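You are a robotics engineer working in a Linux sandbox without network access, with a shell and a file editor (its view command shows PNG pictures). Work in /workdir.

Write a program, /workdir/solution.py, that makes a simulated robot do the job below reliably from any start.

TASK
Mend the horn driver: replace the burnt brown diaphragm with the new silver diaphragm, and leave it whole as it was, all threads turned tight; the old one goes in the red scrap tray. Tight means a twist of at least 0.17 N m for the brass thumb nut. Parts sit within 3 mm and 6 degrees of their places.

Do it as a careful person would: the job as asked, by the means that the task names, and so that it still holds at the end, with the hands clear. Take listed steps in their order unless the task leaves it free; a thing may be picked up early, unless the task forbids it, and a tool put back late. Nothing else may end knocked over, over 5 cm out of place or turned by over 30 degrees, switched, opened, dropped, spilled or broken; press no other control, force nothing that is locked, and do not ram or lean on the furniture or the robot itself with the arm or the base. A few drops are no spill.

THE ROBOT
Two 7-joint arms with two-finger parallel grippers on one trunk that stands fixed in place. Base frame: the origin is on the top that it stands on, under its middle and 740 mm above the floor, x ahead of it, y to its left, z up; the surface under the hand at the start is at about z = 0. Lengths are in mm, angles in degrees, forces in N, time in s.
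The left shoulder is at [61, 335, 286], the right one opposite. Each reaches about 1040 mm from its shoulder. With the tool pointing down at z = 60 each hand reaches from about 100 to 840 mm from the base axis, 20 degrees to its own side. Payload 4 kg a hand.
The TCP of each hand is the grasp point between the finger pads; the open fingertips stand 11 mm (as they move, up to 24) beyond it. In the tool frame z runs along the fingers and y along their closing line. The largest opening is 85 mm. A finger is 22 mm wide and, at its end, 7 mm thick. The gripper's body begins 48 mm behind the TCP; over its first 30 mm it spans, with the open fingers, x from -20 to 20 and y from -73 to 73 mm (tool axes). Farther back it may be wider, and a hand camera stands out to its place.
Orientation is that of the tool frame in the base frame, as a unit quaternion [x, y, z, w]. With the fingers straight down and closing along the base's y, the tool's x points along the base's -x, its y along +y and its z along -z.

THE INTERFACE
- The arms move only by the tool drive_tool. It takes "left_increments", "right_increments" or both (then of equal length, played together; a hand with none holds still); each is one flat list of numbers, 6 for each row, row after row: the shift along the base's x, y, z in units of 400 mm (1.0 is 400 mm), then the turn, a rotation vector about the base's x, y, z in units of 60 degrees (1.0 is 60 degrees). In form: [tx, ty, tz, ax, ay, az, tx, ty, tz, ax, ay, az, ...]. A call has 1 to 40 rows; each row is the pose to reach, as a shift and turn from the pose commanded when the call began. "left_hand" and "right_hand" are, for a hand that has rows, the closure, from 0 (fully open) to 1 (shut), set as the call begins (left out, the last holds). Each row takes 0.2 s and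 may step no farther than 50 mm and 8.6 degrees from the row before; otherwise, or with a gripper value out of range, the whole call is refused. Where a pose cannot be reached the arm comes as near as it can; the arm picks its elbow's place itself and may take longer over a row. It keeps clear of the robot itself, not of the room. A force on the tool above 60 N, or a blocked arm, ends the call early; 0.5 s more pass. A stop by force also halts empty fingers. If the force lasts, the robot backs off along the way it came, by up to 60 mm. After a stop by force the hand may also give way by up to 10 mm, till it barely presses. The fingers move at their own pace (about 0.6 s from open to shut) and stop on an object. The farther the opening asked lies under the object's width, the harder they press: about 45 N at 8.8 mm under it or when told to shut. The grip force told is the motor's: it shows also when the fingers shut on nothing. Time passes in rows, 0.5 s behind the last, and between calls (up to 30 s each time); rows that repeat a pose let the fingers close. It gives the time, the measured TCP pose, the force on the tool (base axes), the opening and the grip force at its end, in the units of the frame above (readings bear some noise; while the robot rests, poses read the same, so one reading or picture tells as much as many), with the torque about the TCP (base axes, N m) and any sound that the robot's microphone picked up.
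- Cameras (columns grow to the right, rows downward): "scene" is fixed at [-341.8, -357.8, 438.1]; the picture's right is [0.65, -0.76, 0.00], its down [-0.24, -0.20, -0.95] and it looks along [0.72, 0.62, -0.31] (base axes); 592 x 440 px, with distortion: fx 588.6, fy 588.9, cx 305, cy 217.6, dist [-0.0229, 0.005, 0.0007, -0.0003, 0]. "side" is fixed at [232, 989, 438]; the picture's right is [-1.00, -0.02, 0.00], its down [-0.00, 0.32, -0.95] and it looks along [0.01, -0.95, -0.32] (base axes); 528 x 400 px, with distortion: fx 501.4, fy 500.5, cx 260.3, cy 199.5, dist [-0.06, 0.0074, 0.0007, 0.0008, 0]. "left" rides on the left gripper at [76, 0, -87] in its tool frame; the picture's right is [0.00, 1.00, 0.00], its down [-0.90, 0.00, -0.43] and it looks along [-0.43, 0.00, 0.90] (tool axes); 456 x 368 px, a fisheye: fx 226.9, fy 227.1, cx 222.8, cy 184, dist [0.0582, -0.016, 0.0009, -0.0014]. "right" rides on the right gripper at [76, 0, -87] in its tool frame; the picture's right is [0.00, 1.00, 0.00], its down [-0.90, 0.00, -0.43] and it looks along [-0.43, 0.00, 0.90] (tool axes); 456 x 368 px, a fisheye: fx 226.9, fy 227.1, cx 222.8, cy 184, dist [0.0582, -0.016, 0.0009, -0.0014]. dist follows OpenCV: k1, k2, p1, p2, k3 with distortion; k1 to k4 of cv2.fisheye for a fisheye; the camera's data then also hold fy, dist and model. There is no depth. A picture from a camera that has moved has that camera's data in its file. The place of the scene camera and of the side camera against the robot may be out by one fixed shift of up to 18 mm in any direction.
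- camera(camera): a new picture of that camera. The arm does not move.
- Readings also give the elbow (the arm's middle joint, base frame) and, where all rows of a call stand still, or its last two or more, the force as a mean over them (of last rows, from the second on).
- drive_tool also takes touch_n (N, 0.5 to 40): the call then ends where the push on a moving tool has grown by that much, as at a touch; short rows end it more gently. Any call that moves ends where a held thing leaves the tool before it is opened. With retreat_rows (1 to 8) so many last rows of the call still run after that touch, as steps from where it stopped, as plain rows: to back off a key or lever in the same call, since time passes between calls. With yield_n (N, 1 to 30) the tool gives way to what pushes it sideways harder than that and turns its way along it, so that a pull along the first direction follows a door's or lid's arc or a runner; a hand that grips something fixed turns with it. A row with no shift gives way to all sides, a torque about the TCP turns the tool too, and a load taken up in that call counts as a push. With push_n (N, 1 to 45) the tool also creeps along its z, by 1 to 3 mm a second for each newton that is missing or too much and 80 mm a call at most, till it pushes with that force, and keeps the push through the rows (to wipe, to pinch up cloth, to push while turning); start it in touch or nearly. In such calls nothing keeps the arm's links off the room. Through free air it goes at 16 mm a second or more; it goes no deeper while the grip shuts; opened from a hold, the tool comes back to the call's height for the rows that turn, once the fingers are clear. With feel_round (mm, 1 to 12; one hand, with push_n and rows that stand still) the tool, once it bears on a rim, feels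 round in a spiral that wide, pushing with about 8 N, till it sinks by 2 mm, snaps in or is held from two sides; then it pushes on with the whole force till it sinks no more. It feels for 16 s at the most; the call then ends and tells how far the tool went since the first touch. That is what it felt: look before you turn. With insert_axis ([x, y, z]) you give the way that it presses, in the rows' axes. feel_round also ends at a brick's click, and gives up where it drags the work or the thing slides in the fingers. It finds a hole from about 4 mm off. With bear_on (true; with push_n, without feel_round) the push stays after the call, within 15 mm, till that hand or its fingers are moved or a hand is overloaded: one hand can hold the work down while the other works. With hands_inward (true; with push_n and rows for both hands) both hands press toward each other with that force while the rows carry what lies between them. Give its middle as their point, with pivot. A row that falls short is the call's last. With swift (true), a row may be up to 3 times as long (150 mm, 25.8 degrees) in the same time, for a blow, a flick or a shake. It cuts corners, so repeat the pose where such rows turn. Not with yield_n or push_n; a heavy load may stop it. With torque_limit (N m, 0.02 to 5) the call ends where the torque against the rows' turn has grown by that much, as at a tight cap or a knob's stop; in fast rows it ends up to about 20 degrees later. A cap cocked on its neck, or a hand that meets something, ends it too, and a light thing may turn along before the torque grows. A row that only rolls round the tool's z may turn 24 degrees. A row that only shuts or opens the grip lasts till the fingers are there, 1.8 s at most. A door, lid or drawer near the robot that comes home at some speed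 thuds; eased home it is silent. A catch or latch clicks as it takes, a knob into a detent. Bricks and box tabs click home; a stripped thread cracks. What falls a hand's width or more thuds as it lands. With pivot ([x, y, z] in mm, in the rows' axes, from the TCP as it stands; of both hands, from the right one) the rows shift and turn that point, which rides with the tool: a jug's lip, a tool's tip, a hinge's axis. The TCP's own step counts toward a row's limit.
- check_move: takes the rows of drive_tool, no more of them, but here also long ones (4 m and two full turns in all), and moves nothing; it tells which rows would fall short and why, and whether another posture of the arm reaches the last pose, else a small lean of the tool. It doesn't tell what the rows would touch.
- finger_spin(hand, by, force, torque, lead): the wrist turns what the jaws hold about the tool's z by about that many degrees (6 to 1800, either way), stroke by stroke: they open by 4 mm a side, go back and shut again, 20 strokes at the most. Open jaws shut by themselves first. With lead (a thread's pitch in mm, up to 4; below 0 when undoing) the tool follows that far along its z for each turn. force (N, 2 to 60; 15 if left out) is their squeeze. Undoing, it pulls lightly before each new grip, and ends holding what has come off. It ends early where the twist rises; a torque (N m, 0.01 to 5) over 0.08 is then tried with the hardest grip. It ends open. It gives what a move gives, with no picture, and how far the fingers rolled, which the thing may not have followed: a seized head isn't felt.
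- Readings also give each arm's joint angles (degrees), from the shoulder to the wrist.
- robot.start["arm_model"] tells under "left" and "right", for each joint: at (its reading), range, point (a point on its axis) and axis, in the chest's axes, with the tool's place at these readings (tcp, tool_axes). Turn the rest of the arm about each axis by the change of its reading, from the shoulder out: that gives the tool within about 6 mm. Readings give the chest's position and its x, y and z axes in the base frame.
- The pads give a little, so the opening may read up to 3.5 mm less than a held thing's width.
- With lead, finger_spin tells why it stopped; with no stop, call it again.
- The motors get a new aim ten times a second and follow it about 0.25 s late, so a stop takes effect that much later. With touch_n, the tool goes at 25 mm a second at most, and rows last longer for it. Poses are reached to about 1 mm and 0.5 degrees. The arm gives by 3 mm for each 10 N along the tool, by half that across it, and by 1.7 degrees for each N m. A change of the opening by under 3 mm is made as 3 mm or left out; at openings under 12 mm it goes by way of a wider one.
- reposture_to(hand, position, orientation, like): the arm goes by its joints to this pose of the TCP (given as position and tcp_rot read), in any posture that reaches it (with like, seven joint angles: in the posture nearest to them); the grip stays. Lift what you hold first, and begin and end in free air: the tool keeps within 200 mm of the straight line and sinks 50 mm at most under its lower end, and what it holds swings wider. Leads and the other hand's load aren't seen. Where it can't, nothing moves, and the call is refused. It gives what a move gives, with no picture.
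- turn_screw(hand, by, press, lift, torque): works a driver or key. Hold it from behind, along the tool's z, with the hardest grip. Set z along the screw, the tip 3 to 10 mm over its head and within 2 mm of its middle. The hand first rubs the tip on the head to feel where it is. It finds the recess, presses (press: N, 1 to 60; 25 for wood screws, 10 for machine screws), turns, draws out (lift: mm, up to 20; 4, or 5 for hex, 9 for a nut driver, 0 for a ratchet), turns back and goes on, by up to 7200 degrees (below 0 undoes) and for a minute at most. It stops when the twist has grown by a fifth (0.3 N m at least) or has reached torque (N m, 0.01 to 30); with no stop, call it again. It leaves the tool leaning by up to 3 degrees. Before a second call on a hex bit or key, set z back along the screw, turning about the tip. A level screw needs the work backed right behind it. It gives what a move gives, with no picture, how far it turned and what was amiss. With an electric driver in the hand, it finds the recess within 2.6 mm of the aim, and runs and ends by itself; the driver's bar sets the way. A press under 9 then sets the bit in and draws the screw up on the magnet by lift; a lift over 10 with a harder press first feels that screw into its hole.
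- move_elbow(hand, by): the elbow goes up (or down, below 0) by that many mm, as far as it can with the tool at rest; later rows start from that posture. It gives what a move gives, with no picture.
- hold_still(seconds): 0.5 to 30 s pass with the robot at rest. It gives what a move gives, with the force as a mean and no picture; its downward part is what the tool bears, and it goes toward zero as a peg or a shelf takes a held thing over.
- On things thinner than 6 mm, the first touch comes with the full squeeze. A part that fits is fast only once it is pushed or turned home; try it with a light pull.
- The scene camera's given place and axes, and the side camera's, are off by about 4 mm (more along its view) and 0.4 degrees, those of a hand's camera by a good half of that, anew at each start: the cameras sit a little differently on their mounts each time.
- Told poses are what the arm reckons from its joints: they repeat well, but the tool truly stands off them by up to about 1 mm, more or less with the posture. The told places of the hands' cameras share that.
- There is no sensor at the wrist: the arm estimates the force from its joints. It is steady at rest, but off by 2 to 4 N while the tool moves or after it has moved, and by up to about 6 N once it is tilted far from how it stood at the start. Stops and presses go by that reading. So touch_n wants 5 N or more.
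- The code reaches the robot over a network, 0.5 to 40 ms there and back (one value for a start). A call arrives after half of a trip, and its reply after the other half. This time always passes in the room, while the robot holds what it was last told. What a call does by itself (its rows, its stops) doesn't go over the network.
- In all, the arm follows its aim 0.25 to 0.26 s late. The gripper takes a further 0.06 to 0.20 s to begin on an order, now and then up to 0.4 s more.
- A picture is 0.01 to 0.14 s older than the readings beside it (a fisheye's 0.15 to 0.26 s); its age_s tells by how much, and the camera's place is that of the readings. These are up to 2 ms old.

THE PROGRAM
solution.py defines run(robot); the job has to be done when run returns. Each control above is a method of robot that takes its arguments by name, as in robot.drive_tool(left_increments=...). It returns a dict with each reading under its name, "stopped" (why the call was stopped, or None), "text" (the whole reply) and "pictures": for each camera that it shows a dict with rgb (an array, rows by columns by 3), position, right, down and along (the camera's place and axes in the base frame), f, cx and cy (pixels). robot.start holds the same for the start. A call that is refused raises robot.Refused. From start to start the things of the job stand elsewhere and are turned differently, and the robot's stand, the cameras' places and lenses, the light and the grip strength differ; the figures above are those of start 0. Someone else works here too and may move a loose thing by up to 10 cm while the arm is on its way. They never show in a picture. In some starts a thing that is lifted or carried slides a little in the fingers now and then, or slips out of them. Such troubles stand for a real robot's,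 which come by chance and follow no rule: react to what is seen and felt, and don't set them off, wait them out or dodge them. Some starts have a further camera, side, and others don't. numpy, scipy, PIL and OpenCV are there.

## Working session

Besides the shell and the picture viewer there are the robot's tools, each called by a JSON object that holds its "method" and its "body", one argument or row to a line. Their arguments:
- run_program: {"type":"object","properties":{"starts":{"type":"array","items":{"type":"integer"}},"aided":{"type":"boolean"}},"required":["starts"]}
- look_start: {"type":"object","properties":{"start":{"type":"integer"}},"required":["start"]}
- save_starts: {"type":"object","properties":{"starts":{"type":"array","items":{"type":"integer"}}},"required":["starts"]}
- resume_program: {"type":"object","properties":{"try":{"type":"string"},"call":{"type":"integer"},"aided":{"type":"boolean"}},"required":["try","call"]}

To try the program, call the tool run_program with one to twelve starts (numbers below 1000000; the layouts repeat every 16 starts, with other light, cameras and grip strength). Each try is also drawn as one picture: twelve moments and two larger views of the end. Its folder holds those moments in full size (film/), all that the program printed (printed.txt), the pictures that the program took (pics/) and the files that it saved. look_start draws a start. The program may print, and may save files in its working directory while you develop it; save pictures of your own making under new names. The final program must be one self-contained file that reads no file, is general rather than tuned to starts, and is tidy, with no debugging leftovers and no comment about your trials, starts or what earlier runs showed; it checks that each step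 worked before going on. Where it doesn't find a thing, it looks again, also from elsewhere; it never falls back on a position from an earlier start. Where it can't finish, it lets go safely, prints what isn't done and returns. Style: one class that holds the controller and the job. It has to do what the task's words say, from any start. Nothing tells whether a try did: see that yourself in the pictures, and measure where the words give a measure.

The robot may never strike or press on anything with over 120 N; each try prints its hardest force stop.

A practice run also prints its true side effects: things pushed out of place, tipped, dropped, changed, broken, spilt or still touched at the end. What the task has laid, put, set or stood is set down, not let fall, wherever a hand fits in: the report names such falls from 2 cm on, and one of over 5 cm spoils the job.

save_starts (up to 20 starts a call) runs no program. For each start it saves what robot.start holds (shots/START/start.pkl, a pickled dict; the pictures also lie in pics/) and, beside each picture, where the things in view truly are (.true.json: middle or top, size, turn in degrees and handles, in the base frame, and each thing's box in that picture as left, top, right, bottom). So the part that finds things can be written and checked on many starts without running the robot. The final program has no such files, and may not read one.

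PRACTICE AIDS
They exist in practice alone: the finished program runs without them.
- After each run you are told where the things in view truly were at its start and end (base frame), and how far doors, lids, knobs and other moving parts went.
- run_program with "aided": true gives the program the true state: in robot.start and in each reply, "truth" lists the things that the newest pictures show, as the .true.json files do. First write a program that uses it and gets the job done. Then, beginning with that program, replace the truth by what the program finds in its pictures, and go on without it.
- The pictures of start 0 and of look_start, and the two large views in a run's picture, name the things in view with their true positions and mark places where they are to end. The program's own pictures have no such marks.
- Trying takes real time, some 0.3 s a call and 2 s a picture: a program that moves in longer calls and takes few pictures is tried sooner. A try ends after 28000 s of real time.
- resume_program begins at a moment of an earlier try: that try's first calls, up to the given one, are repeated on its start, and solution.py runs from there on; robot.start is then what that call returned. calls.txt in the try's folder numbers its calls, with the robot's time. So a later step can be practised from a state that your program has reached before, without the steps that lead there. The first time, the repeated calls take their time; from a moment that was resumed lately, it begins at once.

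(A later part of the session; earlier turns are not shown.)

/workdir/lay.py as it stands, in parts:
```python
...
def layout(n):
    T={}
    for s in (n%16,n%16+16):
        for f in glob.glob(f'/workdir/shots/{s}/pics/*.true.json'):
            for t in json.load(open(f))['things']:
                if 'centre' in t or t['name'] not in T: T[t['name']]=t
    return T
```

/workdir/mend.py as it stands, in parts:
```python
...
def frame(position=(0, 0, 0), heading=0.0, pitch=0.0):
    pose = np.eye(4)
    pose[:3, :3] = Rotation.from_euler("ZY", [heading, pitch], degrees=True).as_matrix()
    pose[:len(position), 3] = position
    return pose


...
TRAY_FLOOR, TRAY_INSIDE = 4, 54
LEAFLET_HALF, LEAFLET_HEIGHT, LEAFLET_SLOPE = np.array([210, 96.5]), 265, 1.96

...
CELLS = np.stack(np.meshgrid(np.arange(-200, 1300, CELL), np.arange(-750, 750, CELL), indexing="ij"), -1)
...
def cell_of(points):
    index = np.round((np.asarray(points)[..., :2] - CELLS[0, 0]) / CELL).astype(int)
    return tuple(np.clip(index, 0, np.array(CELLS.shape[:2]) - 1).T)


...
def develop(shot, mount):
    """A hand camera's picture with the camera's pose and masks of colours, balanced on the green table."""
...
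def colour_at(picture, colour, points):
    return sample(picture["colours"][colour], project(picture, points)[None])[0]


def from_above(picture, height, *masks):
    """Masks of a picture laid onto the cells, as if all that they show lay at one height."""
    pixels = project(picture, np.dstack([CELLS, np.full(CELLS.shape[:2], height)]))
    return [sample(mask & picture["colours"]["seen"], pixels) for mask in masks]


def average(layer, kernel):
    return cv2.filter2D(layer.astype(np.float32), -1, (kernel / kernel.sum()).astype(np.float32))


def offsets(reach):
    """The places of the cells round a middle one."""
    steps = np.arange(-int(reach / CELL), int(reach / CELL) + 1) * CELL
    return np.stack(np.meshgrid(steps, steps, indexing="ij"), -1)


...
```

```bash
cd /workdir && sed -n 330,640p mend.py
```

```text
                               for picture, found in zip(pictures, matches)] + [0.1 * v[:3], v[3:6]])

    return nudge(least_squares(errors, np.zeros(9), loss="soft_l1", f_scale=0.3).x)


def leaflet_points(pose):
    """Points on the leaning face of the leaflet and on its foot."""
    face = box((-LEAFLET_HALF[0], LEAFLET_HALF[0]), (0, 0), (0, LEAFLET_HEIGHT), spacing=20)
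    face[:, 1] = face[:, 2] / LEAFLET_SLOPE - LEAFLET_HALF[1]
    return moved(pose, np.vstack([face, box(*zip(-LEAFLET_HALF, LEAFLET_HALF), (0, 0), spacing=40)]))


def find_leaflet(bare, pictures):
    """The pose of the leaflet's stand: it hides the table under it, and has bare table in front and beside."""
    best_score, best_pose = 0.4, None
    for heading in range(0, 360, 2):
        local = offsets(260) @ frame(heading=heading)[:2, :2]
        outside = (abs(local) - LEAFLET_HALF).max(2)
        score = (average(bare, (outside > 0) & (outside < 20) & (local[..., 1] < 40))
                 - 2 * average(bare, (outside < 0) & (outside > -20)))
        pose = frame(CELLS[np.unravel_index(score.argmax(), score.shape)], heading)
        see_through = max(colour_at(picture, "table", leaflet_points(pose)).mean() for picture in pictures)
        if score.max() - see_through > best_score:
            best_score, best_pose = score.max() - see_through, pose
    return best_pose


# --------------------------------------------------------------------------------------------- job

class HornDriverMender:
    """One hand works at a time while the other rests. A hitch raises RuntimeError, and the step is tried again."""

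    def __init__(self, robot):
        self.robot = robot
        self.readings = robot.start
        self.shoulders = {}
        for hand in SIDES:
            joints = np.array(robot.start["arm_model"][hand]["point"]) + robot.start["chest position"]
            self.shoulders[hand] = np.r_[joints[0, :2], joints[1, 2]]
        self.hand = "right"
        self.mounts = {}                                    # corrections of the hands' cameras
        self.bare = np.zeros(CELLS.shape[:2], bool)         # cells with nothing unknown on them
        self.leaflet = None
        self.loose = {}                                     # poses of the things that stand by themselves
        self.mounted = {"old diaphragm", "ring", "cover", *NUTS}
        self.held = None

    # ------------------------------------------------------------------------------------- the job

    def run(self):
        steps = [("raise the hands", self.raise_hands), ("find the things", self.survey),
                 *[(f"unscrew {nut}", self.unscrew, nut) for nut in NUTS],
                 *[(f"take off the {name}", self.take_off, name) for name in ("cover", "ring")],
                 ("put the old diaphragm in the tray", self.scrap, "old diaphragm"),
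                 *[(f"fit the {name}", self.install, name) for name in ("new diaphragm", "ring", "pad", "cover")],
                 *[(f"screw {nut} tight", self.screw_on, nut) for nut in NUTS]]
        while steps and self.attempt(*steps[0]):
            steps.pop(0)
        left = [step[0] for step in steps]
        if not self.attempt("withdraw", self.rest):
            left.append("take the hands clear")
        print("Not done: " + "; ".join(left) + "." if left else "The horn driver is mended.")

    def attempt(self, title, step, *arguments):
        for _ in range(8):
            try:
                self.free_hand()
                step(*arguments)
                return True
            except (RuntimeError, self.robot.Refused) as hitch:
                print(f"Hitch in '{title}': {hitch}")
        return False

    def raise_hands(self):
        for self.hand in SIDES:
            self.drive([raised(self.tool(), max(400 - self.tool()[2, 3], 0))])
        for self.hand in SIDES:
            pose = self.from_polar(*REST)
            self.call("reposture_to", position=pose[:3, 3].tolist(), like=REST_JOINTS,
                      orientation=Rotation.from_matrix(pose[:3, :3]).as_quat().tolist())
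            self.expect_at(pose)

    def survey(self):
        pictures = list(self.look_around())
        self.leaflet = find_leaflet(self.bare, pictures)
        for picture in pictures:
            self.blank_leaflet(picture)
        for name in ("driver", "tray", "new diaphragm"):
            allowed = self.room_for(name) & ndimage.binary_dilation(~self.bare, iterations=3)
            score, place = max((find_blob(picture, THINGS[name], allowed) for picture in pictures),
                               key=lambda found: found[0])
            if score > 0.5:
                self.note(name, frame(place))
            else:
                self.search(name)

    def unscrew(self, name):
        for _ in range(8):
            if name not in self.mounted:
                return self.confirm(name)
            self.reach_for(name, lambda: [self.seat(name)])
            self.call("finger_spin", by=-900, lead=-THREAD_PITCH, force=45)
            if "come off" in self.readings["text"]:
                self.lift_out(name, self.grasps(name)[0])
                self.set_aside()
        raise RuntimeError(f"{name} doesn't come off")

    def take_off(self, name):
        if name in self.mounted:
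            self.pick(name, lambda: self.spots(name))
            self.set_aside()
        self.confirm(name)

    def scrap(self, name):
        def places():
            return [frame((*self.loose["tray"][:2, 3], TRAY_FLOOR), turn) for turn in ANY_TURN]

        for _ in range(4):
            route = self.pick(name, places)
            if route.direct:
                goal = self.follow("tray", route.goal)
                self.set_down(goal)
                self.follow("tray", goal, route.grasp)
            else:
                self.set_on_table(route.goal)
            self.confirm(name)
            if near(self.loose[name], self.loose["tray"], TRAY_INSIDE - 20):
                return
        raise RuntimeError(f"the {name} isn't in the tray")

    def install(self, name):
        """Bring a part to its seat; a nut is left in the hand, at the start of its thread."""
        if name not in self.loose and self.is_seated(name):
            return
        for _ in range(4):
            route = self.pick(name, lambda: [self.seat(name)])
            if route.direct:
                self.insert()
                if name in NUTS:
                    return
                self.release()
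                if self.is_seated(name):
                    return
            else:
                self.set_on_table(route.goal)
        raise RuntimeError(f"the {name} doesn't sit in its place")

    def screw_on(self, name):
        if name not in self.mounted:
            self.install(name)
        for _ in range(8):
            if self.held is None:
                self.reach_for(name, lambda: [self.seat(name)])
            self.held = None
            self.call("finger_spin", by=900, lead=THREAD_PITCH, force=15, torque=TIGHTENING_TORQUE)
            if "torque asked" in self.readings["text"] and self.final_twist() > 0.2:
                self.rise(20)
                if not self.is_seated(name):
                    raise RuntimeError(f"{name} isn't down on the cover")
                return
        raise RuntimeError(f"{name} doesn't get tight")

    def final_twist(self):
        """Turn the nut between the fingers on with the hardest grip; gives the twist that letting go then frees."""
        self.set_opening(0)
        self.drive([self.tool() @ frame(heading=12)], turn_step=2)
        wound = self.reading("torque")[2]
        self.set_opening(32)
        return wound - self.reading("torque")[2]

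    # ------------------------------------------------------------------------------------ handling

    def seat(self, name):
        return self.loose["driver"] @ frame(THINGS[name].seat)

    def where(self, name):
        return self.seat(name) if name in self.mounted else self.loose[name]

    def reach_for(self, name, goals):
        """Bring the open fingers round a thing, in a grasp that suits one of the goals. Gives the route."""
        thing = THINGS[name]
        for _ in range(6):
            route = self.plan(name, goals())
            self.use(route.hand)
            anchor = "driver" if name in self.mounted else name
            if self.sight(anchor, self.where(name) @ route.grasp) is None:
                continue
            target = self.where(name) @ route.grasp
            self.travel(target, 2 * thing.radius + 12)
            seen, share = fit_outline(self.look(), THINGS[anchor].outline, self.loose[anchor])
            if share < 0.15 or not near(seen, self.loose[anchor], 3):
                continue
            self.home_in(raised(target, thing.height - thing.grip_at + 6))
            if self.lower(target) > 1.5:
                self.rise(30)
                raise RuntimeError(f"the fingers met something at the {name}")
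            return route
        raise RuntimeError(f"the {name} can't be made out well enough")

    def pick(self, name, goals):
        route = self.reach_for(name, goals)
        self.set_opening(2 * THINGS[name].radius - 5)
        self.lift_out(name, route.grasp)
        return route

    def lift_out(self, name, grasp):
        """Lift what the fingers have shut on. Its place along the pads is noted, and how the camera sees that."""
        pose = self.where(name)
        seen, _ = fit_outline(self.look(), THINGS[name].outline, pose)
        along = towards(bearing(self.tool()[:, 0]))
        self.held = SimpleNamespace(name=name, grasp=grasp, seen=np.linalg.inv(self.tool()) @ seen,
                                    parallax=(seen - pose)[:2, 3] @ along)
        self.mounted.discard(name)
        self.loose.pop(name, None)
        self.drive([raised(self.tool(), max(STUD_TOP + 3 - pose[2, 3], 0) if pose[2, 3] > 30 else 10)], step=4)
        self.expect_held()

    def expect_held(self):
        if self.held is None:
            return
        name = self.held.name
        if self.reading("grasp_force") < 3 or self.reading("grip_width") < 2 * THINGS[name].radius - 7:
            self.loose[name] = frame(self.tool()[:2, 3])
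            self.held = None
            raise RuntimeError(f"the {name} is not in the fingers")

    def free_hand(self):
        if self.held is not None:
            self.set_aside()

    def set_aside(self):
        """Set the held thing on the handiest free spot."""
        name, heights = self.held.name, self.heights()
        costs = [(self.strain(self.hand, spot @ self.held.grasp, name, heights)
                  + np.linalg.norm((spot - self.tool())[:2, 3]) / 200, spot) for spot in self.spots(name)]
        cost, spot = min(costs, key=lambda entry: entry[0])
        if not np.isfinite(cost):
            raise RuntimeError(f"there is no room for the {name}")
        self.set_on_table(spot)

    def set_on_table(self, spot):
        extent = THINGS[self.held.name].extent
        picture = self.look_at(spot, spot @ self.held.grasp, extent)
        if colour_at(picture, "table", moved(spot, circles(np.linspace(4, extent + 6, 5), [0]))).mean() < 0.85:
            self.bare &= distance_to(spot[:, 3]) > extent
            raise RuntimeError("something lies on the spot that was free")
        self.set_down(spot)

    def set_down(self, place):
        name, target = self.held.name, place @ self.held.grasp
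        self.travel(target)
        if self.lower(raised(target, -3)) > 3 + 8:
            self.rise(20)
            raise RuntimeError(f"the {name} met something on its way down")
        self.note(name, place)
        self.release()

    def insert(self):
        """Lower the held part into its seat, by how it is seen to lie in the fingers."""
        name, thing = self.held.name, THINGS[self.held.name]
        self.follow("driver", self.seat(name))
        seen, _ = fit_outline(self.look(), thing.outline, self.tool() @ self.held.seen)
        seen = shifted(seen, -self.held.parallax * towards(bearing(self.tool()[:, 0])))
        target = raised(self.seat(name), THREAD_LENGTH if name in NUTS else 0) @ np.linalg.inv(seen) @ self.tool()
        self.travel(target)
        entry = {"new diaphragm": 6, "pad": 8}.get(name, STUD_TOP - thing.seat[2])
        self.home_in(raised(target, entry + 2))
        if self.lower(raised(target, -2)) > 2 + 2:
            self.drive([self.tool()], push_n=8, feel_round=3)
            if (self.tool() - target)[2, 3] > 2:
                self.rise(entry + 5)
                raise RuntimeError(f"the {name} doesn't go down into its place")
        self.expect_held()
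        self.mounted.add(name)

    def release(self):
        thing, self.held = THINGS[self.held.name], None
        self.set_opening(2 * thing.radius + 10)
        self.rise(thing.height)

    # ------------------------------------------------------------------------------------ planning

    def heights(self, *ignored):
        """How high things stand on each cell."""
        heights = np.where(self.bare, 0, UNKNOWN_HEIGHT).astype(np.float32)
        for name, pose in self.loose.items():
            if name not in ignored:
                distance = distance_to(pose[:, 3])
                covered = (distance < THINGS[name].extent + 2) & (distance >= (TRAY_INSIDE if name == "tray" else 0))
                heights[covered] = np.maximum(heights[covered], THINGS[name].height)
        if self.leaflet is not None:
            local = (CELLS - self.leaflet[:2, 3]) @ self.leaflet[:2, :2]
            covered = (abs(local) < LEAFLET_HALF + 12).all(2)
            heights[covered] = np.minimum((local[covered, 1] + LEAFLET_HALF[1] + 14) * LEAFLET_SLOPE, LEAFLET_HEIGHT + 8)
        for shoulder in self.shoulders.values():
            heights[distance_to(shoulder) < 70] = LEAFLET_HEIGHT
        heights[(CELLS[..., 0] < 75) & (abs(CELLS[..., 1]) < 58)] = LEAFLET_HEIGHT
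        return heights

    def spots(self, name):
        """Poses for a thing on free table round the driver."""
        extent = THINGS[name].extent
        room = ndimage.distance_transform_edt(self.heights(name) == 0) * CELL
        distance = distance_to(self.loose["driver"][:, 3])
        cost = distance + 8 * np.maximum(max(75, extent + 40) - room, 0)
        cost[(room < extent + 20) | (distance_to(self.loose["tray"][:, 3]) < TRAY_INSIDE)] = np.inf
        spots = []
        while len(spots) < 12 and np.isfinite(cost.min()):
            spots.append(CELLS[np.unravel_index(cost.argmin(), cost.shape)])
            cost[distance_to(spots[-1]) < 60] = np.inf
        if not spots:
```

```bash
cd /workdir && sed -n '640,$p' mend.py; echo ------; cat lay.py; echo ------; cat t5.py; ls runs | head -50
```

```text
        if not spots:
            raise RuntimeError(f"there is no room for the {name}")
        return [frame(spot, turn) for spot in spots for turn in ANY_TURN]

    def grasps(self, name):
        """Poses of the tool, in a thing's frame, in which it can hold that thing."""
        thing = THINGS[name]
        back = frame((0, 0, -fingertip(2 * thing.radius)))
        sines = np.sin(np.radians(LEANS))
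        return [frame(heading=turn + aside) @ tool_frame((8 * sine, 0, thing.grip_at + 11 * abs(sine)), 0, lean) @ back
                for lean, sine in zip(LEANS, sines) for turn in thing.turns
                for aside in sorted({0, -thing.play, thing.play}, key=abs)]

    def plan(self, name, goals):
        """The hand and grasp that take a thing to one of the goals, or else to a spot where it can be taken anew."""
        grasps, thing = self.grasps(name), THINGS[name]
        square = np.array([grasp[2, 2] < -0.999 and round(bearing(grasp[:, 0])) % 360 in thing.turns for grasp in grasps])
        on_table, on_driver = self.heights(name), self.heights(name, "driver")

        def costs(pose):
            inside = pose[2, 3] > 30
            return np.array([[self.strain(hand, pose @ grasp, name, on_driver if inside else on_table)
                              if fits or not inside else np.inf for grasp, fits in zip(grasps, square)]
                             for hand in SIDES])

        taking = costs(self.where(name)) + [[0.7 * (hand != self.hand)] for hand in SIDES]
        leaving = np.array([costs(goal) for goal in goals])
        total = taking + leaving
        direct = np.isfinite(total.min())
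        if not direct:
            goals = self.spots(name)
            between = np.array([costs(spot) for spot in goals])
            total = taking + between + (between + leaving.min(0)).min((1, 2), keepdims=True)
        if not np.isfinite(total.min()):
            raise RuntimeError(f"no hand can take the {name} where it belongs")
        goal, hand, grasp = np.unravel_index(total.argmin(), total.shape)
        return SimpleNamespace(hand=list(SIDES)[hand], grasp=grasps[grasp], goal=goals[goal], direct=direct)

    def strain(self, hand, pose, name, heights):
        """How awkward it is for an arm to hold a thing in a pose; infinite where it can't."""
        elbow, wrist = self.arm(hand, pose)
        stretch = np.linalg.norm(wrist - self.shoulders[hand] + [[0, 0, 0], [0, 0, 35]], axis=1)
        twist, lean = self.to_polar(pose, hand)[3:]
        bend = np.degrees(np.arccos(np.clip(pose[:3, 2] @ (wrist - elbow) / FOREARM, -1, 1)))
        if stretch.min() < REACH[0] or stretch.max() > REACH[1] or bend > 112 or abs(twist) > 130 - 1.5 * abs(lean):
            return np.inf
        if self.intrusion(hand, pose, hand_hull(2 * THINGS[name].radius + 12), heights) > 0:
            return np.inf
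        return (twist / 110) ** 2 + abs(lean) / 20 + ((stretch[0] - 500) / 230) ** 4

    def arm(self, hand, pose):
        """Where elbow and wrist are, with the elbow up."""
        wrist = moved(pose, [0, 0, -HAND])
        along = wrist - self.shoulders[hand]
        length = np.linalg.norm(along)
        along /= length
        up = [0, 0, 1] - along[2] * along
        ahead = min((length ** 2 + UPPER_ARM ** 2 - FOREARM ** 2) / (2 * length), UPPER_ARM)
        return self.shoulders[hand] + ahead * along + np.sqrt(UPPER_ARM ** 2 - ahead ** 2) * up / np.linalg.norm(up), wrist

    def intrusion(self, hand, pose, hull, heights):
        """How deep hand or arm would be in what stands on the table."""
        elbow, wrist = self.arm(hand, pose)
        links = np.vstack([np.linspace(wrist, elbow, 12), np.linspace(elbow, self.shoulders[hand], 16)[:10]])
        underside = (links[:, None] + [[0, 0, -48], [0, 45, -25], [0, -45, -25], [45, 0, -25], [-45, 0, -25]])
        points = np.vstack([moved(pose, hull), underside.reshape(-1, 3)])
        return (heights[cell_of(points)] - points[:, 2]).max()

    # ------------------------------------------------------------------------------------- looking

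    def look(self):
        self.readings = self.robot.hold_still(seconds=0.5)
        picture = develop(self.robot.camera(camera=self.hand)["pictures"][self.hand],
                          self.mounts.get(self.hand, np.eye(4)))
        self.bare |= ndimage.binary_opening(from_above(picture, 0, picture["colours"]["table"])[0] > 0.5)
        self.blank_leaflet(picture)
        return picture

    def blank_leaflet(self, picture):
        """Keep the drawings on the leaflet from being taken for parts."""
        if self.leaflet is not None:
            covered = np.zeros(picture["image"].shape[:2], np.uint8)
            cv2.fillConvexPoly(covered, cv2.convexHull(project(picture, leaflet_points(self.leaflet)).astype(np.int32)), 1)
            picture["colours"]["seen"] &= (covered == 0) | picture["colours"]["table"]

    def look_around(self):
        for hand in sorted(SIDES, key=lambda hand: hand != self.hand):
            self.switch_to(hand)
            for lookout in LOOKOUTS:
                self.travel(self.from_polar(*lookout))
                yield self.look()

    def look_at(self, pose, tool, extent, aside=(0, 0)):
        """A picture, with the tool turned as given, that shows so much round a pose clear of the fingers."""
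        height = max(150, 3.3 * extent)
        camera = pose[:3, 3] + tool[:3, 2] * height / tool[2, 2] + tool[:3, :2] @ aside
        self.travel(shifted(tool, camera - moved(tool, CAMERA_PLACE)))
        return self.look()

    def easy_tool(self, pose):
        """A turn of the tool in which the working hand can look at a pose."""
        away = pose[:2, 3] - self.shoulders[self.hand][:2]
        return tool_frame(pose[:3, 3], bearing(away), np.interp(np.linalg.norm(away), [100, 280, 750, 1050], [-20, 0, 0, 40]))

    def note(self, name, pose):
        self.loose[name] = pose
        self.bare |= distance_to(pose[:, 3]) < THINGS[name].extent + 20

    def room_for(self, name):
        """The cells on which a thing can be: those not taken by the robot or by something else."""
        allowed = np.all([distance_to(foot) > 90 for foot in (*self.shoulders.values(), (0, 0))], 0)
        for other, pose in self.loose.items():
            if other not in (name, "tray") and name not in ("tray", "driver"):
                allowed &= distance_to(pose[:, 3]) > THINGS[other].radius + 5
        return allowed

    def recognise(self, picture, name):
        """The pose of a thing that stands on the table or in the tray, or None."""
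        thing = THINGS[name]
        score, place = find_blob(picture, thing, self.room_for(name))
        pose = frame(place) if score > 0.4 else None
        if pose is None or thing.outline is None:
            return pose
        if "tray" in self.loose and near(pose, self.loose["tray"], TRAY_INSIDE):
            pose = raised(pose, TRAY_FLOOR)
        if thing.mark:
            pose = find_heading(picture, thing, fit_outline(picture, arc(thing.radius, *thing.outline[0, 4:]), pose)[0])
            if pose is None:
                return None
        pose, share = fit_outline(picture, thing.outline, pose)
        return pose if share > 0.3 else None

    def sight(self, name, tool=None):
        """Look at a thing and note its pose. Gives the picture if it was where expected, else None."""
        expected, thing = self.loose[name], THINGS[name]
        tool = self.easy_tool(expected) if tool is None else tool
        picture = self.look_at(raised(expected, thing.height / 2), tool, thing.extent)
        pose = self.recognise(picture, name)
        if pose is None:
            self.search(name)
            return None
        period = 360 / thing.mark[3] if thing.mark else 1
        turn = wrap(bearing(expected[:, 0]) - bearing(pose[:, 0]))
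        self.note(name, pose @ frame(heading=period * round(turn / period)))
        return picture if near(self.loose[name], expected, 8, 8) else None

    def confirm(self, name):
        """Find a thing where it now stands. Gives the picture."""
        for _ in range(4):
            picture = self.sight(name)
            if picture is not None:
                return picture
        raise RuntimeError(f"the {name} can't be made out well enough")

    def follow(self, name, goal, grasp=None):
        """Look again at the thing on which a goal lies. Gives the goal, moved along with that thing."""
        grasp = self.held.grasp if grasp is None else grasp
        goal = np.linalg.inv(self.loose[name]) @ goal
        for _ in range(4):
            if self.sight(name, self.loose[name] @ goal @ grasp) is not None:
                return self.loose[name] @ goal
        raise RuntimeError(f"the {name} can't be made out well enough")

    def search(self, name):
        """Look for a thing from higher up, then from all lookouts, and take a close look at what resembles it."""
        if self.held is not None:
            raise RuntimeError(f"the {name} is no longer in sight")
        thing = THINGS[name]

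        def pictures():
            if name in self.loose:
                yield self.look_at(self.loose[name], self.easy_tool(self.loose[name]), 115, (40, 0))
            yield from self.look_around()

        for picture in pictures():
            score, place = find_blob(picture, thing, self.room_for(name))
            if score > 0.3:
                guess = frame((*place, thing.height / 2))
                pose = self.recognise(self.look_at(guess, self.easy_tool(guess), thing.extent, (15, 0)), name)
                if pose is not None:
                    return self.note(name, pose)
        raise RuntimeError(f"the {name} is nowhere to be seen")

    def is_seated(self, name):
        """Whether a part is seen in its place in the driver."""
        picture, thing = self.confirm("driver"), THINGS[name]
        pose, share = fit_outline(picture, thing.outline, self.seat(name), (3, 1.5))
        top = moved(pose, circles([0.4 * thing.radius, 0.85 * thing.radius], [thing.outline[0, 5]]))
        return share > 0.3 and near(pose, self.seat(name), 2, 4) and colour_at(picture, thing.colour, top).mean() > 0.4

    def calibrate(self):
        """Find how the working hand's camera sits, from pictures of the driver taken from several sides."""
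        self.confirm("driver")
        middle = raised(self.loose["driver"], 45)
        views = []
        for twist, extent, aside in ((0, 45, (60, 0)), (0, 80, (20, 50)), (-90, 60, (20, 0)), (-90, 50, (60, -30)),
                                     (0, 60, (20, -50)), (90, 60, (20, 0)), (90, 50, (60, 30))):
            picture = self.look_at(middle, frame(heading=twist) @ self.easy_tool(middle), extent, aside)
            pose = self.recognise(picture, "driver")
            if pose is not None and near(pose, self.loose["driver"], 16, 4):
                views.append((picture, pose))
        if len(views) < 5:
            raise RuntimeError("the driver isn't seen from enough sides")
        self.mounts[self.hand] = fit_mount(*zip(*views))

    # -------------------------------------------------------------------------------------- moving

    def reading(self, name):
        return self.readings[f"{self.hand}_{name}"]

    def tool(self):
        pose = frame(self.reading("position"))
        pose[:3, :3] = Rotation.from_quat(self.reading("tcp_rot")).as_matrix()
        return pose

    def call(self, control, **arguments):
        self.readings = getattr(self.robot, control)(hand=self.hand, **arguments)

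    def expect_at(self, pose):
        if self.readings["stopped"] or not near(self.tool(), pose, 6, 3):
            raise RuntimeError(self.readings["stopped"] or f"the {self.hand} hand fell short of its pose")

    def to_polar(self, pose, hand):
        wrist = moved(pose, [0, 0, -HAND])
        away = wrist[:2] - self.shoulders[hand][:2]
        return np.array([-SIDES[hand] * bearing(away), np.linalg.norm(away), wrist[2],
                         -SIDES[hand] * wrap(bearing(pose[:, 0]) - bearing(away)), np.degrees(np.arcsin(pose[2, 0]))])

    def from_polar(self, swing, distance, height, twist, lean):
        """The tool's pose for a place of the wrist, which is drawn in or out as far as the arm's reach demands."""
        shoulder, inward = self.shoulders[self.hand], -SIDES[self.hand]
        distance = np.clip(distance, *np.sqrt(np.maximum(np.square(REACH) - (height - shoulder[2]) ** 2, 0)))
        wrist = shoulder[:2] + distance * towards(inward * swing)
        return tool_frame((*wrist, height), inward * (swing + twist), lean) @ frame((0, 0, HAND))

    def rest(self):
        self.travel(self.from_polar(*REST))

    def switch_to(self, hand):
        if hand != self.hand:
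            self.rest()
            self.hand = hand

    def use(self, hand):
        self.switch_to(hand)
        if hand not in self.mounts:
            self.calibrate()

    def drive(self, poses, step=25, turn_step=7, opening=None, **options):
        """Go straight from pose to pose. Gives the reason if the robot stopped on the way."""
        path = []
        for start, end in zip([self.tool(), *poses], poses):
            shift, turn = difference(start, end)
            count = int(max(np.linalg.norm(shift) / step, np.linalg.norm(turn) / turn_step)) + 1
            for part in np.linspace(0, 1, count + 1)[1:]:
                pose = nudge([0, 0, 0, *part * turn]) @ start
                pose[:3, 3] = start[:3, 3] + part * shift
                path.append(pose)
        if opening is not None:
            options[f"{self.hand}_hand"] = float(np.clip(1 - opening / 85, 0, 1))
        for first in range(0, len(path), 22):
            piece = path[first:first + 22]
            rows = [np.concatenate(difference(self.tool(), pose)) / np.repeat([400, 60], 3) for pose in piece + piece[-1:]]
            self.readings = self.robot.drive_tool(**{f"{self.hand}_increments": np.round(rows, 6).ravel().tolist()}, **options)
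            if self.readings["stopped"] or not near(self.tool(), piece[-1], 10, 1.5):
                break
        return self.readings["stopped"]

    def set_opening(self, opening):
        self.drive([self.tool()] * 3, opening=opening)

    def rise(self, height):
        self.drive([raised(self.tool(), height)], step=6)

    def travel(self, goal, opening=None):
        """Go over whatever is in the way to a pose, or to as low above it as is safe."""
        ends = np.array([self.to_polar(pose, self.hand) for pose in (self.tool(), goal)])
        ends[0, 3] += 360 * round((self.reading("joint angles")[6] - ends[0, 3]) / 360)
        path = np.linspace(*ends, int((abs(ends[1] - ends[0]) / [2, 18, 20, 5, 4]).max()) + 2)
        hull = hand_hull(opening or self.reading("grip_width"))
        if self.held is not None:
            underside = circles(np.linspace(0, THINGS[self.held.name].extent, 4), [0])
            hull = np.vstack([hull, moved(np.linalg.inv(self.held.grasp), underside)])
        heights = np.maximum(ndimage.maximum_filter(self.heights(), 7), 30) + 12
        floor = np.array([place[2] + self.intrusion(self.hand, self.from_polar(*place), hull, heights) for place in path])
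        ends[1, 2] = max(ends[1, 2], floor[-1])
        path[:, 2] = np.maximum(path[:, 2], ndimage.maximum_filter1d(floor, 3))
        path = np.vstack([path, ends[1]])
        for piece in np.array_split(path, int(abs(ends[1, 3] - ends[0, 3]) / 45) + 1):
            self.drive([self.from_polar(*place) for place in piece])
            self.expect_held()
            self.expect_at(self.from_polar(*piece[-1]))
            if abs(self.reading("joint angles")[2]) > 18:      # turning the tool swings the elbow aside
                self.call("move_elbow", by=200)
        if opening is not None:
            self.set_opening(opening)

    def home_in(self, pose):
        """Bring the fingertips to a pose exactly: by equal slanting steps, so that no joint reverses in the last."""
        slant = np.r_[2 * towards(bearing(pose[:3, 3] - self.shoulders[self.hand]) + 90), 5]
        self.drive([shifted(pose, 3 * slant), shifted(pose, 2 * slant)], step=10)
        for left in (1, 0):
            tips = [0, 0, fingertip(self.reading("grip_width"))]
            self.drive([shifted(self.tool(), moved(pose, tips) + left * slant - moved(self.tool(), tips))], step=3)
        self.expect_held()
        self.expect_at(pose)

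    def lower(self, pose):
        """Go straight down to the height of a pose, or until something is touched. Gives the way that is left."""
        for force in (7, 10):
            left = (self.tool() - pose)[2, 3]
            if force == 7 or left > 4:
                self.drive([raised(self.tool(), -left)], step=2, touch_n=force)
                self.expect_held()
        return (self.tool() - pose)[2, 3]


def run(robot):
    HornDriverMender(robot).run()
------
import json,glob
def layout(n):
    T={}
    for s in (n%16,n%16+16):
        for f in glob.glob(f'/workdir/shots/{s}/pics/*.true.json'):
            for t in json.load(open(f))['things']:
                if 'centre' in t or t['name'] not in T: T[t['name']]=t
    return T
------
import pickle,glob,time,types
from mend import *
from PIL import Image
np.set_printoptions(precision=2,suppress=True,linewidth=200)
ims=[]
for d in sorted(glob.glob('runs/010*')):
    t0=time.time()
    m=HornDriverMender(types.SimpleNamespace(start=pickle.load(open('shots/0/start.pkl','rb'))))
    import lay;T=lay.layout(int(d[-2:]));pics=[]
    for k,f in enumerate(sorted(glob.glob(d+'/*survey*'))):
        r=pickle.load(open(f,'rb'))
        if k%6==5: continue
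        p=develop(list(r['pictures'].values())[0],np.eye(4)); pics.append(p)
        m.bare |= ndimage.binary_opening(from_above(p, 0, p["colours"]["table"])[0] > 0.5)
    b=m.bare.copy()
    m.look_around=lambda:pics; m.search=lambda n:print('SEARCH',n)
    m.survey()
    L=T['leaflet']; out=f"{d[-2:]} leaf {m.leaflet[:2,3]-L['centre'][:2]} {wrap(bearing(m.leaflet[:,0])-L['yaw']):.0f} "
    for n,tn in(('driver','horn driver magnet'),('tray','red scrap tray'),('new diaphragm','new silver diaphragm')):
        c=(T[tn].get('centre') or T[tn].get('top'))[:2]
        al=m.room_for(n)
        good=max(find_blob(p,THINGS[n],al&(distance_to(c)<40))[0] for p in pics); bad=max(find_blob(p,THINGS[n],al&(distance_to(c)>100))[0] for p in pics)
        out+=f"{n[:3]} {m.loose[n][:2,3]-c} {good:.2f}/{bad:.2f} "
    print(out,round(time.time()-t0))
    h=m.heights(); ims.append(np.dstack([np.clip(h*2,0,255),b*150,h*0.9]).astype('uint8')[::-2,::-2])
    for f in sorted(glob.glob(d+'/*_new*'))[:1]:
        p=develop(list(pickle.load(open(f,'rb'))['pictures'].values())[0],np.eye(4)); P=m.recognise(p,'new diaphragm'); t=T['new silver diaphragm']
        print('   new',None if P is None else (P[:2,3]-t['centre'][:2],wrap(bearing(P[:,0])-t['yaw']).round(1),fit_outline(p,THINGS['new diaphragm'].outline,P)[1].round(2)),end=' ')
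    V=[]
    for f in sorted(glob.glob(d+'/*calib*')):
        p=develop(list(pickle.load(open(f,'rb'))['pictures'].values())[0],np.eye(4)); P=m.recognise(p,'driver')
        if P is not None: V.append((p,P))
    print(len(V),np.concatenate(difference(np.eye(4),fit_mount(*zip(*V)))) if V else '')
Image.fromarray(np.vstack([np.hstack(ims[:6]),np.hstack(ims[6:])])).save('/tmp/m.png')
002_start2
003_start2
005_start10
005_start2
006_start10
006_start14
006_start17
006_start2
006_start27
006_start31
007_start10
008_start10
009_start10
010_start32
010_start33
010_start34
010_start35
010_start36
010_start37
010_start38
010_start39
010_start40
010_start41
010_start45
010_start46
```

View /workdir/start0/pics/000_scene.png

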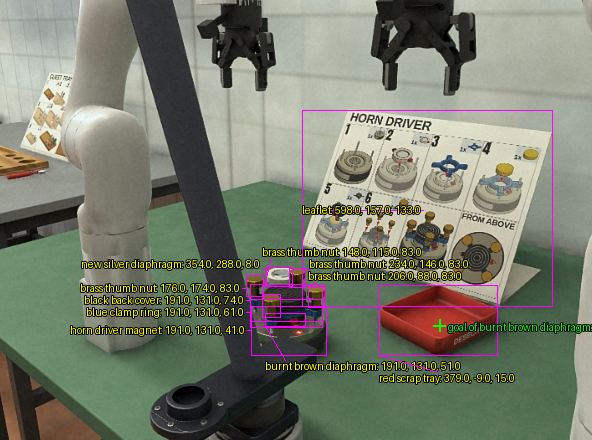

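```bash
cd /workdir && ls; cat pm.py; cat mont.py; ls runs/006_start2 | head -80; cat runs/006_start2/calls.txt | head -30; nproc; free -g
```

```text
__pycache__
cam.py
dev.py
lay.py
mend.py
mont.py
pics
pm.py
runs
shots
solution.py
start0
t1.py
t2.py
t3.py
t4.py
t5.py
t6.py
vis.py
import sys,pickle,numpy as np
from PIL import Image,ImageDraw
def pm(files,scale=1,cols=4,out='/tmp/m.png',crop=None):
    ims=[]
    for f in files:
        r=pickle.load(open(f,'rb'))
        for c,p in r['pictures'].items():
            i=Image.fromarray(np.asarray(p['rgb']).astype('uint8'))
            if crop: i=i.crop(crop)
            i=i.resize((int(i.width*scale),int(i.height*scale)),Image.BICUBIC)
            ImageDraw.Draw(i).text((3,3),'/'.join(f.split('/')[-2:]),fill=(255,255,0)); ims.append(i)
    w=max(i.width for i in ims);h=max(i.height for i in ims)
    M=Image.new('RGB',(w*min(cols,len(ims)),h*((len(ims)+cols-1)//cols)))
    for k,i in enumerate(ims): M.paste(i,((k%cols)*w,(k//cols)*h))
    M.save(out)
if __name__=='__main__':
    a=sys.argv[1:]; crop=None
    if a[2].count(',')==3: crop=tuple(map(int,a.pop(2).split(',')))
    pm(a[2:],float(a[0]),int(a[1]),crop=crop)
import sys
from PIL import Image, ImageDraw
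def mont(files,out='/tmp/m.png',scale=2,cols=2,crop=None):
    ims=[Image.open(f).convert('RGB') for f in files]
    if crop: ims=[i.crop(crop) for i in ims]
    ims=[i.resize((int(i.width*scale),int(i.height*scale)),Image.BICUBIC) for i in ims]
    w=max(i.width for i in ims);h=max(i.height for i in ims)
    M=Image.new('RGB',(w*min(cols,len(ims)),h*((len(ims)+cols-1)//cols)))
    for k,i in enumerate(ims):
        ImageDraw.Draw(i).text((3,3),files[k].split('/')[-1],fill=(255,255,0))
        M.paste(i,((k%cols)*w,(k//cols)*h))
    M.save(out)
if __name__=='__main__':
    a=sys.argv[1:]
    crop=None
    if a[2].count(',')==3: crop=tuple(map(int,a.pop(2).split(',')))
    mont(a[2:],scale=float(a[0]),cols=int(a[1]),crop=crop)
calls.txt
film.png
p_000_whole.pkl
p_001_whole.pkl
p_002_here.pkl
p_003_nut.pkl
p_004_nutoff.pkl
p_005_nutheld.pkl
p_006_nutset.pkl
p_007_here.pkl
p_008_nut.pkl
p_009_nutoff.pkl
p_010_nutheld.pkl
p_011_nutset.pkl
p_012_here.pkl
p_013_nut.pkl
p_014_nutoff.pkl
p_015_nutheld.pkl
p_016_nutset.pkl
p_017_here.pkl
p_018_nut.pkl
p_019_nutoff.pkl
p_020_nutheld.pkl
p_021_nutset.pkl
p_022_nonuts.pkl
p_023_nonuts.pkl
p_024_here.pkl
p_025_covergrip.pkl
p_026_coverheld.pkl
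p_027_coverset.pkl
p_028_nocover.pkl
p_029_nocover.pkl
p_030_.pkl
p_031_.pkl
printed.txt
solution.py
1 1.6 s drive_tool
2 4.8 s reposture_to
3 12.6 s reposture_to
4 13.7 s drive_tool
5 14.4 s drive_tool
6 15.9 s drive_tool
7 15.9 s camera
8 17.6 s drive_tool
9 18.4 s drive_tool
10 19.5 s drive_tool
11 19.5 s camera
12 19.5 s camera
13 20.9 s drive_tool
14 23.6 s drive_tool
15 25.1 s drive_tool
16 26.2 s drive_tool
17 30.5 s drive_tool
18 31.5 s drive_tool
19 36.0 s drive_tool
20 36.9 s drive_tool
21 41.3 s drive_tool
22 42.2 s drive_tool
23 46.6 s drive_tool
24 47.8 s drive_tool
25 52.4 s drive_tool
26 53.3 s drive_tool
27 57.6 s drive_tool
28 58.6 s drive_tool
29 63.0 s drive_tool
30 63.9 s drive_tool
2
               total        used        free      shared  buff/cache   available
Mem:               3           0           3           0           0           3
Swap:              0           0           0
```

```bash
cd /workdir && python3 - <<'E'
s=open('mend.py').read()
s=s.replace("np.array([210, 96.5]), 265, 1.96","np.array([210, 96.5]), 265, 1.73")
s=s.replace('''def leaflet_points(pose):''','''def table_top(bare):
    """The cells that the bare ones enclose."""
    bare = ndimage.binary_opening(bare, iterations=4)
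    labels, _ = ndimage.label(bare)
    largest = labels == np.bincount(labels[bare]).argmax()
    hull = cv2.convexHull(cv2.findNonZero(largest.astype(np.uint8)))
    return cv2.fillConvexPoly(np.zeros(bare.shape, np.uint8), hull, 1) > 0


def leaflet_points(pose):''')
s=s.replace('''    best_score, best_pose = 0.4, None
    for heading in range(0, 360, 2):''','''    best_score, best_pose, table = 0.4, None, table_top(bare)
    for heading in range(0, 360, 2):''')
s=s.replace('''        score = (average(bare, (outside > 0) & (outside < 20) & (local[..., 1] < 40))
                 - 2 * average(bare, (outside < 0) & (outside > -20)))''','''        score = table * (average(bare, (outside > 0) & (outside < 20) & (local[..., 1] < 40))
                         - 2 * average(bare, (outside < 0) & (outside > -20)))''')
open('mend.py','w').write(s)
E
python3 t5.py
```

```text
32 leaf [ 4.5 -2. ] 0 dri [3.8  0.44] 0.95/0.70 tra [-0.33 -2.47] 1.00/0.18 new [-1.64  2.22] 1.00/0.49  15
   new (array([ 1.4 , -3.13]), np.float64(-0.7), np.float64(0.66)) 6 [-3.04 -3.51  2.85  0.   -0.05  0.23]
33 leaf [ 0. -1.] 0 dri [-5.36 -0.22] 0.88/0.74 tra [-2.59  4.6 ] 0.99/0.24 new [ 1.43 -0.05] 1.00/0.44  14
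   new (array([-2.96, -2.05]), np.float64(0.4), np.float64(0.96)) 6 [-2.46 -0.77 -3.77  0.04  0.51  0.01]
34 leaf [4.5 4.5] 1 dri [1.06 2.2 ] 0.92/0.71 tra [4.47 3.6 ] 1.00/0.21 new [2.28 4.89] 1.00/0.71  14
   new (array([-0.03,  1.05]), np.float64(0.3), np.float64(0.96)) 6 [ 0.07  0.08  0.95  0.02 -0.05  0.21]Traceback (most recent call last):
  File "/workdir/t5.py", line 18, in <module>
    L=T['leaflet']; out=f"{d[-2:]} leaf {m.leaflet[:2,3]-L['centre'][:2]} {wrap(bearing(m.leaflet[:,0])-L['yaw']):.0f} "
                                         ~~~~~~~~~^^^^^^
TypeError: 'NoneType' object is not subscriptable
```

View /tmp/m.png

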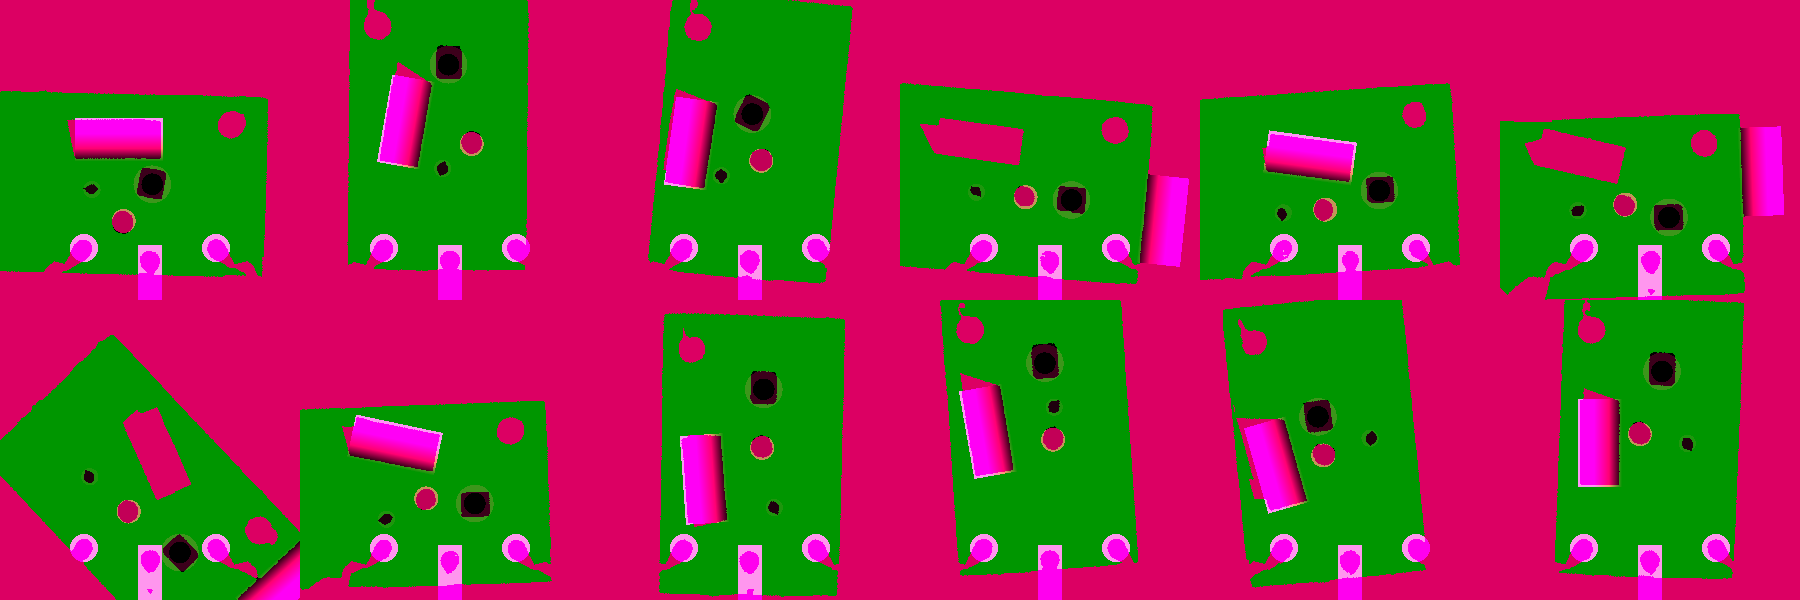

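```bash
cd /workdir && cat > t7.py <<'E'
import pickle,glob,time,types,lay,os
from mend import *
np.set_printoptions(precision=2,suppress=True,linewidth=200)
def load(d):
    pics=[];bare=np.zeros(CELLS.shape[:2],bool)
    for k,f in enumerate(sorted(glob.glob(d+'/*survey*'))):
        if k%6==5: continue
        r=pickle.load(open(f,'rb'))
        p=develop(list(r['pictures'].values())[0],np.eye(4)); pics.append(p)
        bare |= ndimage.binary_opening(from_above(p, 0, p["colours"]["table"])[0] > 0.5)
    return pics,bare
if __name__=='__main__':
  for d in sorted(glob.glob('runs/010*')):
    pics,bare=load(d); L=lay.layout(int(d[-2:]))['leaflet']
    heading=L['yaw']; table=table_top(bare)
    local = offsets(260) @ frame(heading=heading)[:2, :2]
    outside = (abs(local) - LEAFLET_HALF).max(2)
    score = table*(average(bare, (outside > 0) & (outside < 20) & (local[..., 1] < 40)) - 2 * average(bare, (outside < 0) & (outside > -20)))
    pose = frame(CELLS[np.unravel_index(score.argmax(), score.shape)], heading)
    tp=frame(L['centre'][:2],heading)
    print(d[-2:],heading,L['size'],score.max().round(2),pose[:2,3]-L['centre'][:2],score[cell_of(L['centre'])],np.array([colour_at(p,'table',leaflet_points(tp)).mean() for p in pics]))
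E
python3 t7.py
```

```text
32 -90.0 [420.0, 193.0, 265.0] 0.79 [4.5 0.5] 0.62205434 [0.09 0.04 0.07 0.09 0.04 0.05 0.   0.01 0.   0.04]
33 -10.0 [420.0, 193.0, 265.0] 0.79 [ 0. -1.] 0.79110795 [0.02 0.   0.02 0.04 0.04 0.05 0.   0.   0.02 0.07]
34 -9.0 [420.0, 193.0, 265.0] 0.82 [2.  4.5] 0.6348952 [0.1  0.03 0.1  0.09 0.09 0.04 0.02 0.   0.08 0.07]
35 -98.0 [420.0, 193.0, 265.0] 0.42 [-1.5  4.5] 0.35407782 [0.06 0.08 0.09 0.07 0.02 0.07 0.   0.   0.04 0.07]
36 -98.0 [420.0, 193.0, 265.0] 0.69 [5. 4.] 0.5240859 [0.12 0.1  0.11 0.07 0.07 0.07 0.02 0.01 0.09 0.04]
37 -103.0 [420.0, 193.0, 265.0] 0.67 [ 0.  -3.5] 0.6382231 [0.06 0.09 0.06 0.02 0.01 0.04 0.   0.   0.03 0.02]
38 -156.0 [420.0, 193.0, 265.0] 0.77 [ 3.5 -2. ] 0.714234 [0.1  0.04 0.07 0.1  0.09 0.03 0.01 0.01 0.04 0.02]
39 -101.0 [420.0, 193.0, 265.0] 0.72 [3. 2.] 0.6495775 [0.04 0.01 0.02 0.02 0.04 0.1  0.04 0.   0.09 0.06]
40 4.0 [420.0, 193.0, 265.0] 0.79 [0.  4.5] 0.6535227 [0.04 0.   0.05 0.09 0.09 0.09 0.05 0.   0.04 0.04]
41 9.0 [420.0, 193.0, 265.0] 0.8 [2.5 2. ] 0.70940244 [0.01 0.02 0.02 0.02 0.02 0.07 0.02 0.   0.06 0.08]
45 16.0 [420.0, 193.0, 265.0] 0.81 [3. 3.] 0.75247526 [0.11 0.07 0.05 0.07 0.08 0.   0.   0.   0.   0.  ]
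46 0.0 [420.0, 193.0, 265.0] 0.83 [1. 0.] 0.8321491 [0.01 0.01 0.01 0.03 0.02 0.04 0.01 0.   0.   0.01]
```

```bash
cd /workdir && python3 - <<'E'
s=open('mend.py').read()
s=s.replace("best_score, best_pose, table = 0.4, None","best_score, best_pose, table = 0.2, None")
s=s.replace("(outside < 0) & (outside > -20)))","(outside < 0) & (outside > -40)))")
open('mend.py','w').write(s)
E
python3 t5.py
```

```text
32 leaf [ 4.5 -2. ] 0 dri [3.8  0.44] 0.95/0.70 tra [-0.33 -2.47] 1.00/0.18 new [-1.64  2.22] 1.00/0.49  15
   new (array([ 1.4 , -3.13]), np.float64(-0.7), np.float64(0.66)) 6 [-3.04 -3.51  2.85  0.   -0.05  0.23]
33 leaf [-2.5 -1. ] 0 dri [-5.36 -0.22] 0.88/0.74 tra [-2.59  4.6 ] 0.99/0.24 new [ 1.43 -0.05] 1.00/0.44  14
   new (array([-2.96, -2.05]), np.float64(0.4), np.float64(0.96)) 6 [-2.46 -0.77 -3.77  0.04  0.51  0.01]
34 leaf [4.5 2. ] 1 dri [1.06 2.2 ] 0.92/0.71 tra [4.47 3.6 ] 1.00/0.21 new [2.28 4.89] 1.00/0.71  16
   new (array([-0.03,  1.05]), np.float64(0.3), np.float64(0.96)) 6 [ 0.07  0.08  0.95  0.02 -0.05  0.21]
35 leaf [-1.5  4.5] -0 dri [-3.15  0.28] 0.92/0.68 tra [-1.9   0.84] 1.00/0.21 new [-5.3   3.63] 1.00/0.50  17
   new (array([-2.1 , -0.68]), np.float64(0.1), np.float64(0.96)) 6 [-2.16 -0.6   0.93  0.22  0.67  0.66]
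36 leaf [5. 4.] -0 dri [ 1.62 -7.11] 0.96/0.77 tra [0.35 3.09] 1.00/0.26 new [ 4.48 -3.44] 1.00/0.48  14
   new (array([-1.56,  1.23]), np.float64(0.7), np.float64(0.93)) 6 [ 0.97  1.66 -1.24 -0.01  0.17  0.2 ]
37 leaf [-2.5 -3.5] 1 dri [-0.41 -5.12] 0.93/0.66 tra [-3.78 -6.19] 1.00/0.25 new [ 1.1  -2.96] 1.00/0.74  15
   new (array([-2.68, -4.16]), np.float64(-0.4), np.float64(0.64)) 6 [ 0.64 -1.71 -6.41  0.22  0.41 -0.31]
38 leaf [ 1. -2.] -0 dri [-0.54 -2.35] 0.97/0.65 tra [-1.6  -1.58] 0.99/0.20 new [ 4.17 -3.29] 1.00/0.72  16
   new (array([ 0.6 , -2.63]), np.float64(0.5), np.float64(0.96)) 6 [-0.54 -1.15 -1.9  -0.11  0.09 -0.28]
39 leaf [3. 2.] -1 dri [3.66 1.43] 0.93/0.61 tra [5.3  0.98] 1.00/0.23 new [-2.39  2.67] 1.00/0.49  17
   new (array([1.47, 0.96]), np.float64(0.8), np.float64(0.92)) 6 [-1.73 -0.99  2.64 -0.19  0.16 -0.03]
40 leaf [0.  4.5] 0 dri [-3.87  0.29] 0.88/0.73 tra [0.28 1.31] 0.99/0.23 new [-2.84 -1.4 ] 1.00/0.67  16
   new (array([-0.83,  0.55]), np.float64(0.2), np.float64(0.86)) 6 [-0.52 -1.73  1.55 -0.05  0.41  0.  ]
41 leaf [2.5 2. ] 1 dri [1.39 0.54] 0.96/0.73 tra [6.07 1.7 ] 0.98/0.26 new [ 5.   -0.99] 1.00/0.47  16
   new (array([ 1.84, -1.35]), np.float64(-0.3), np.float64(0.96)) 6 [-2.5  -0.47  2.88  0.01  0.19  0.06]
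45 leaf [3. 3.] 0 dri [1.62 8.37] 0.92/0.74 tra [5.08 6.47] 1.00/0.23 new [4.56 6.71] 1.00/0.75  15
   new (array([-0.49, -1.4 ]), np.float64(0.0), np.float64(0.95)) 6 [-2.33  2.56 -1.02  0.46  0.18  0.22]
46 leaf [1. 0.] 0 dri [1.81 0.47] 0.96/0.63 tra [0.31 0.92] 0.99/0.25 new [ 2.93 -0.95] 1.00/0.68  16
   new (array([ 1.16, -0.82]), np.float64(0.2), np.float64(0.93)) 6 [-0.98  1.33  2.95  0.13  0.36 -0.29]
```

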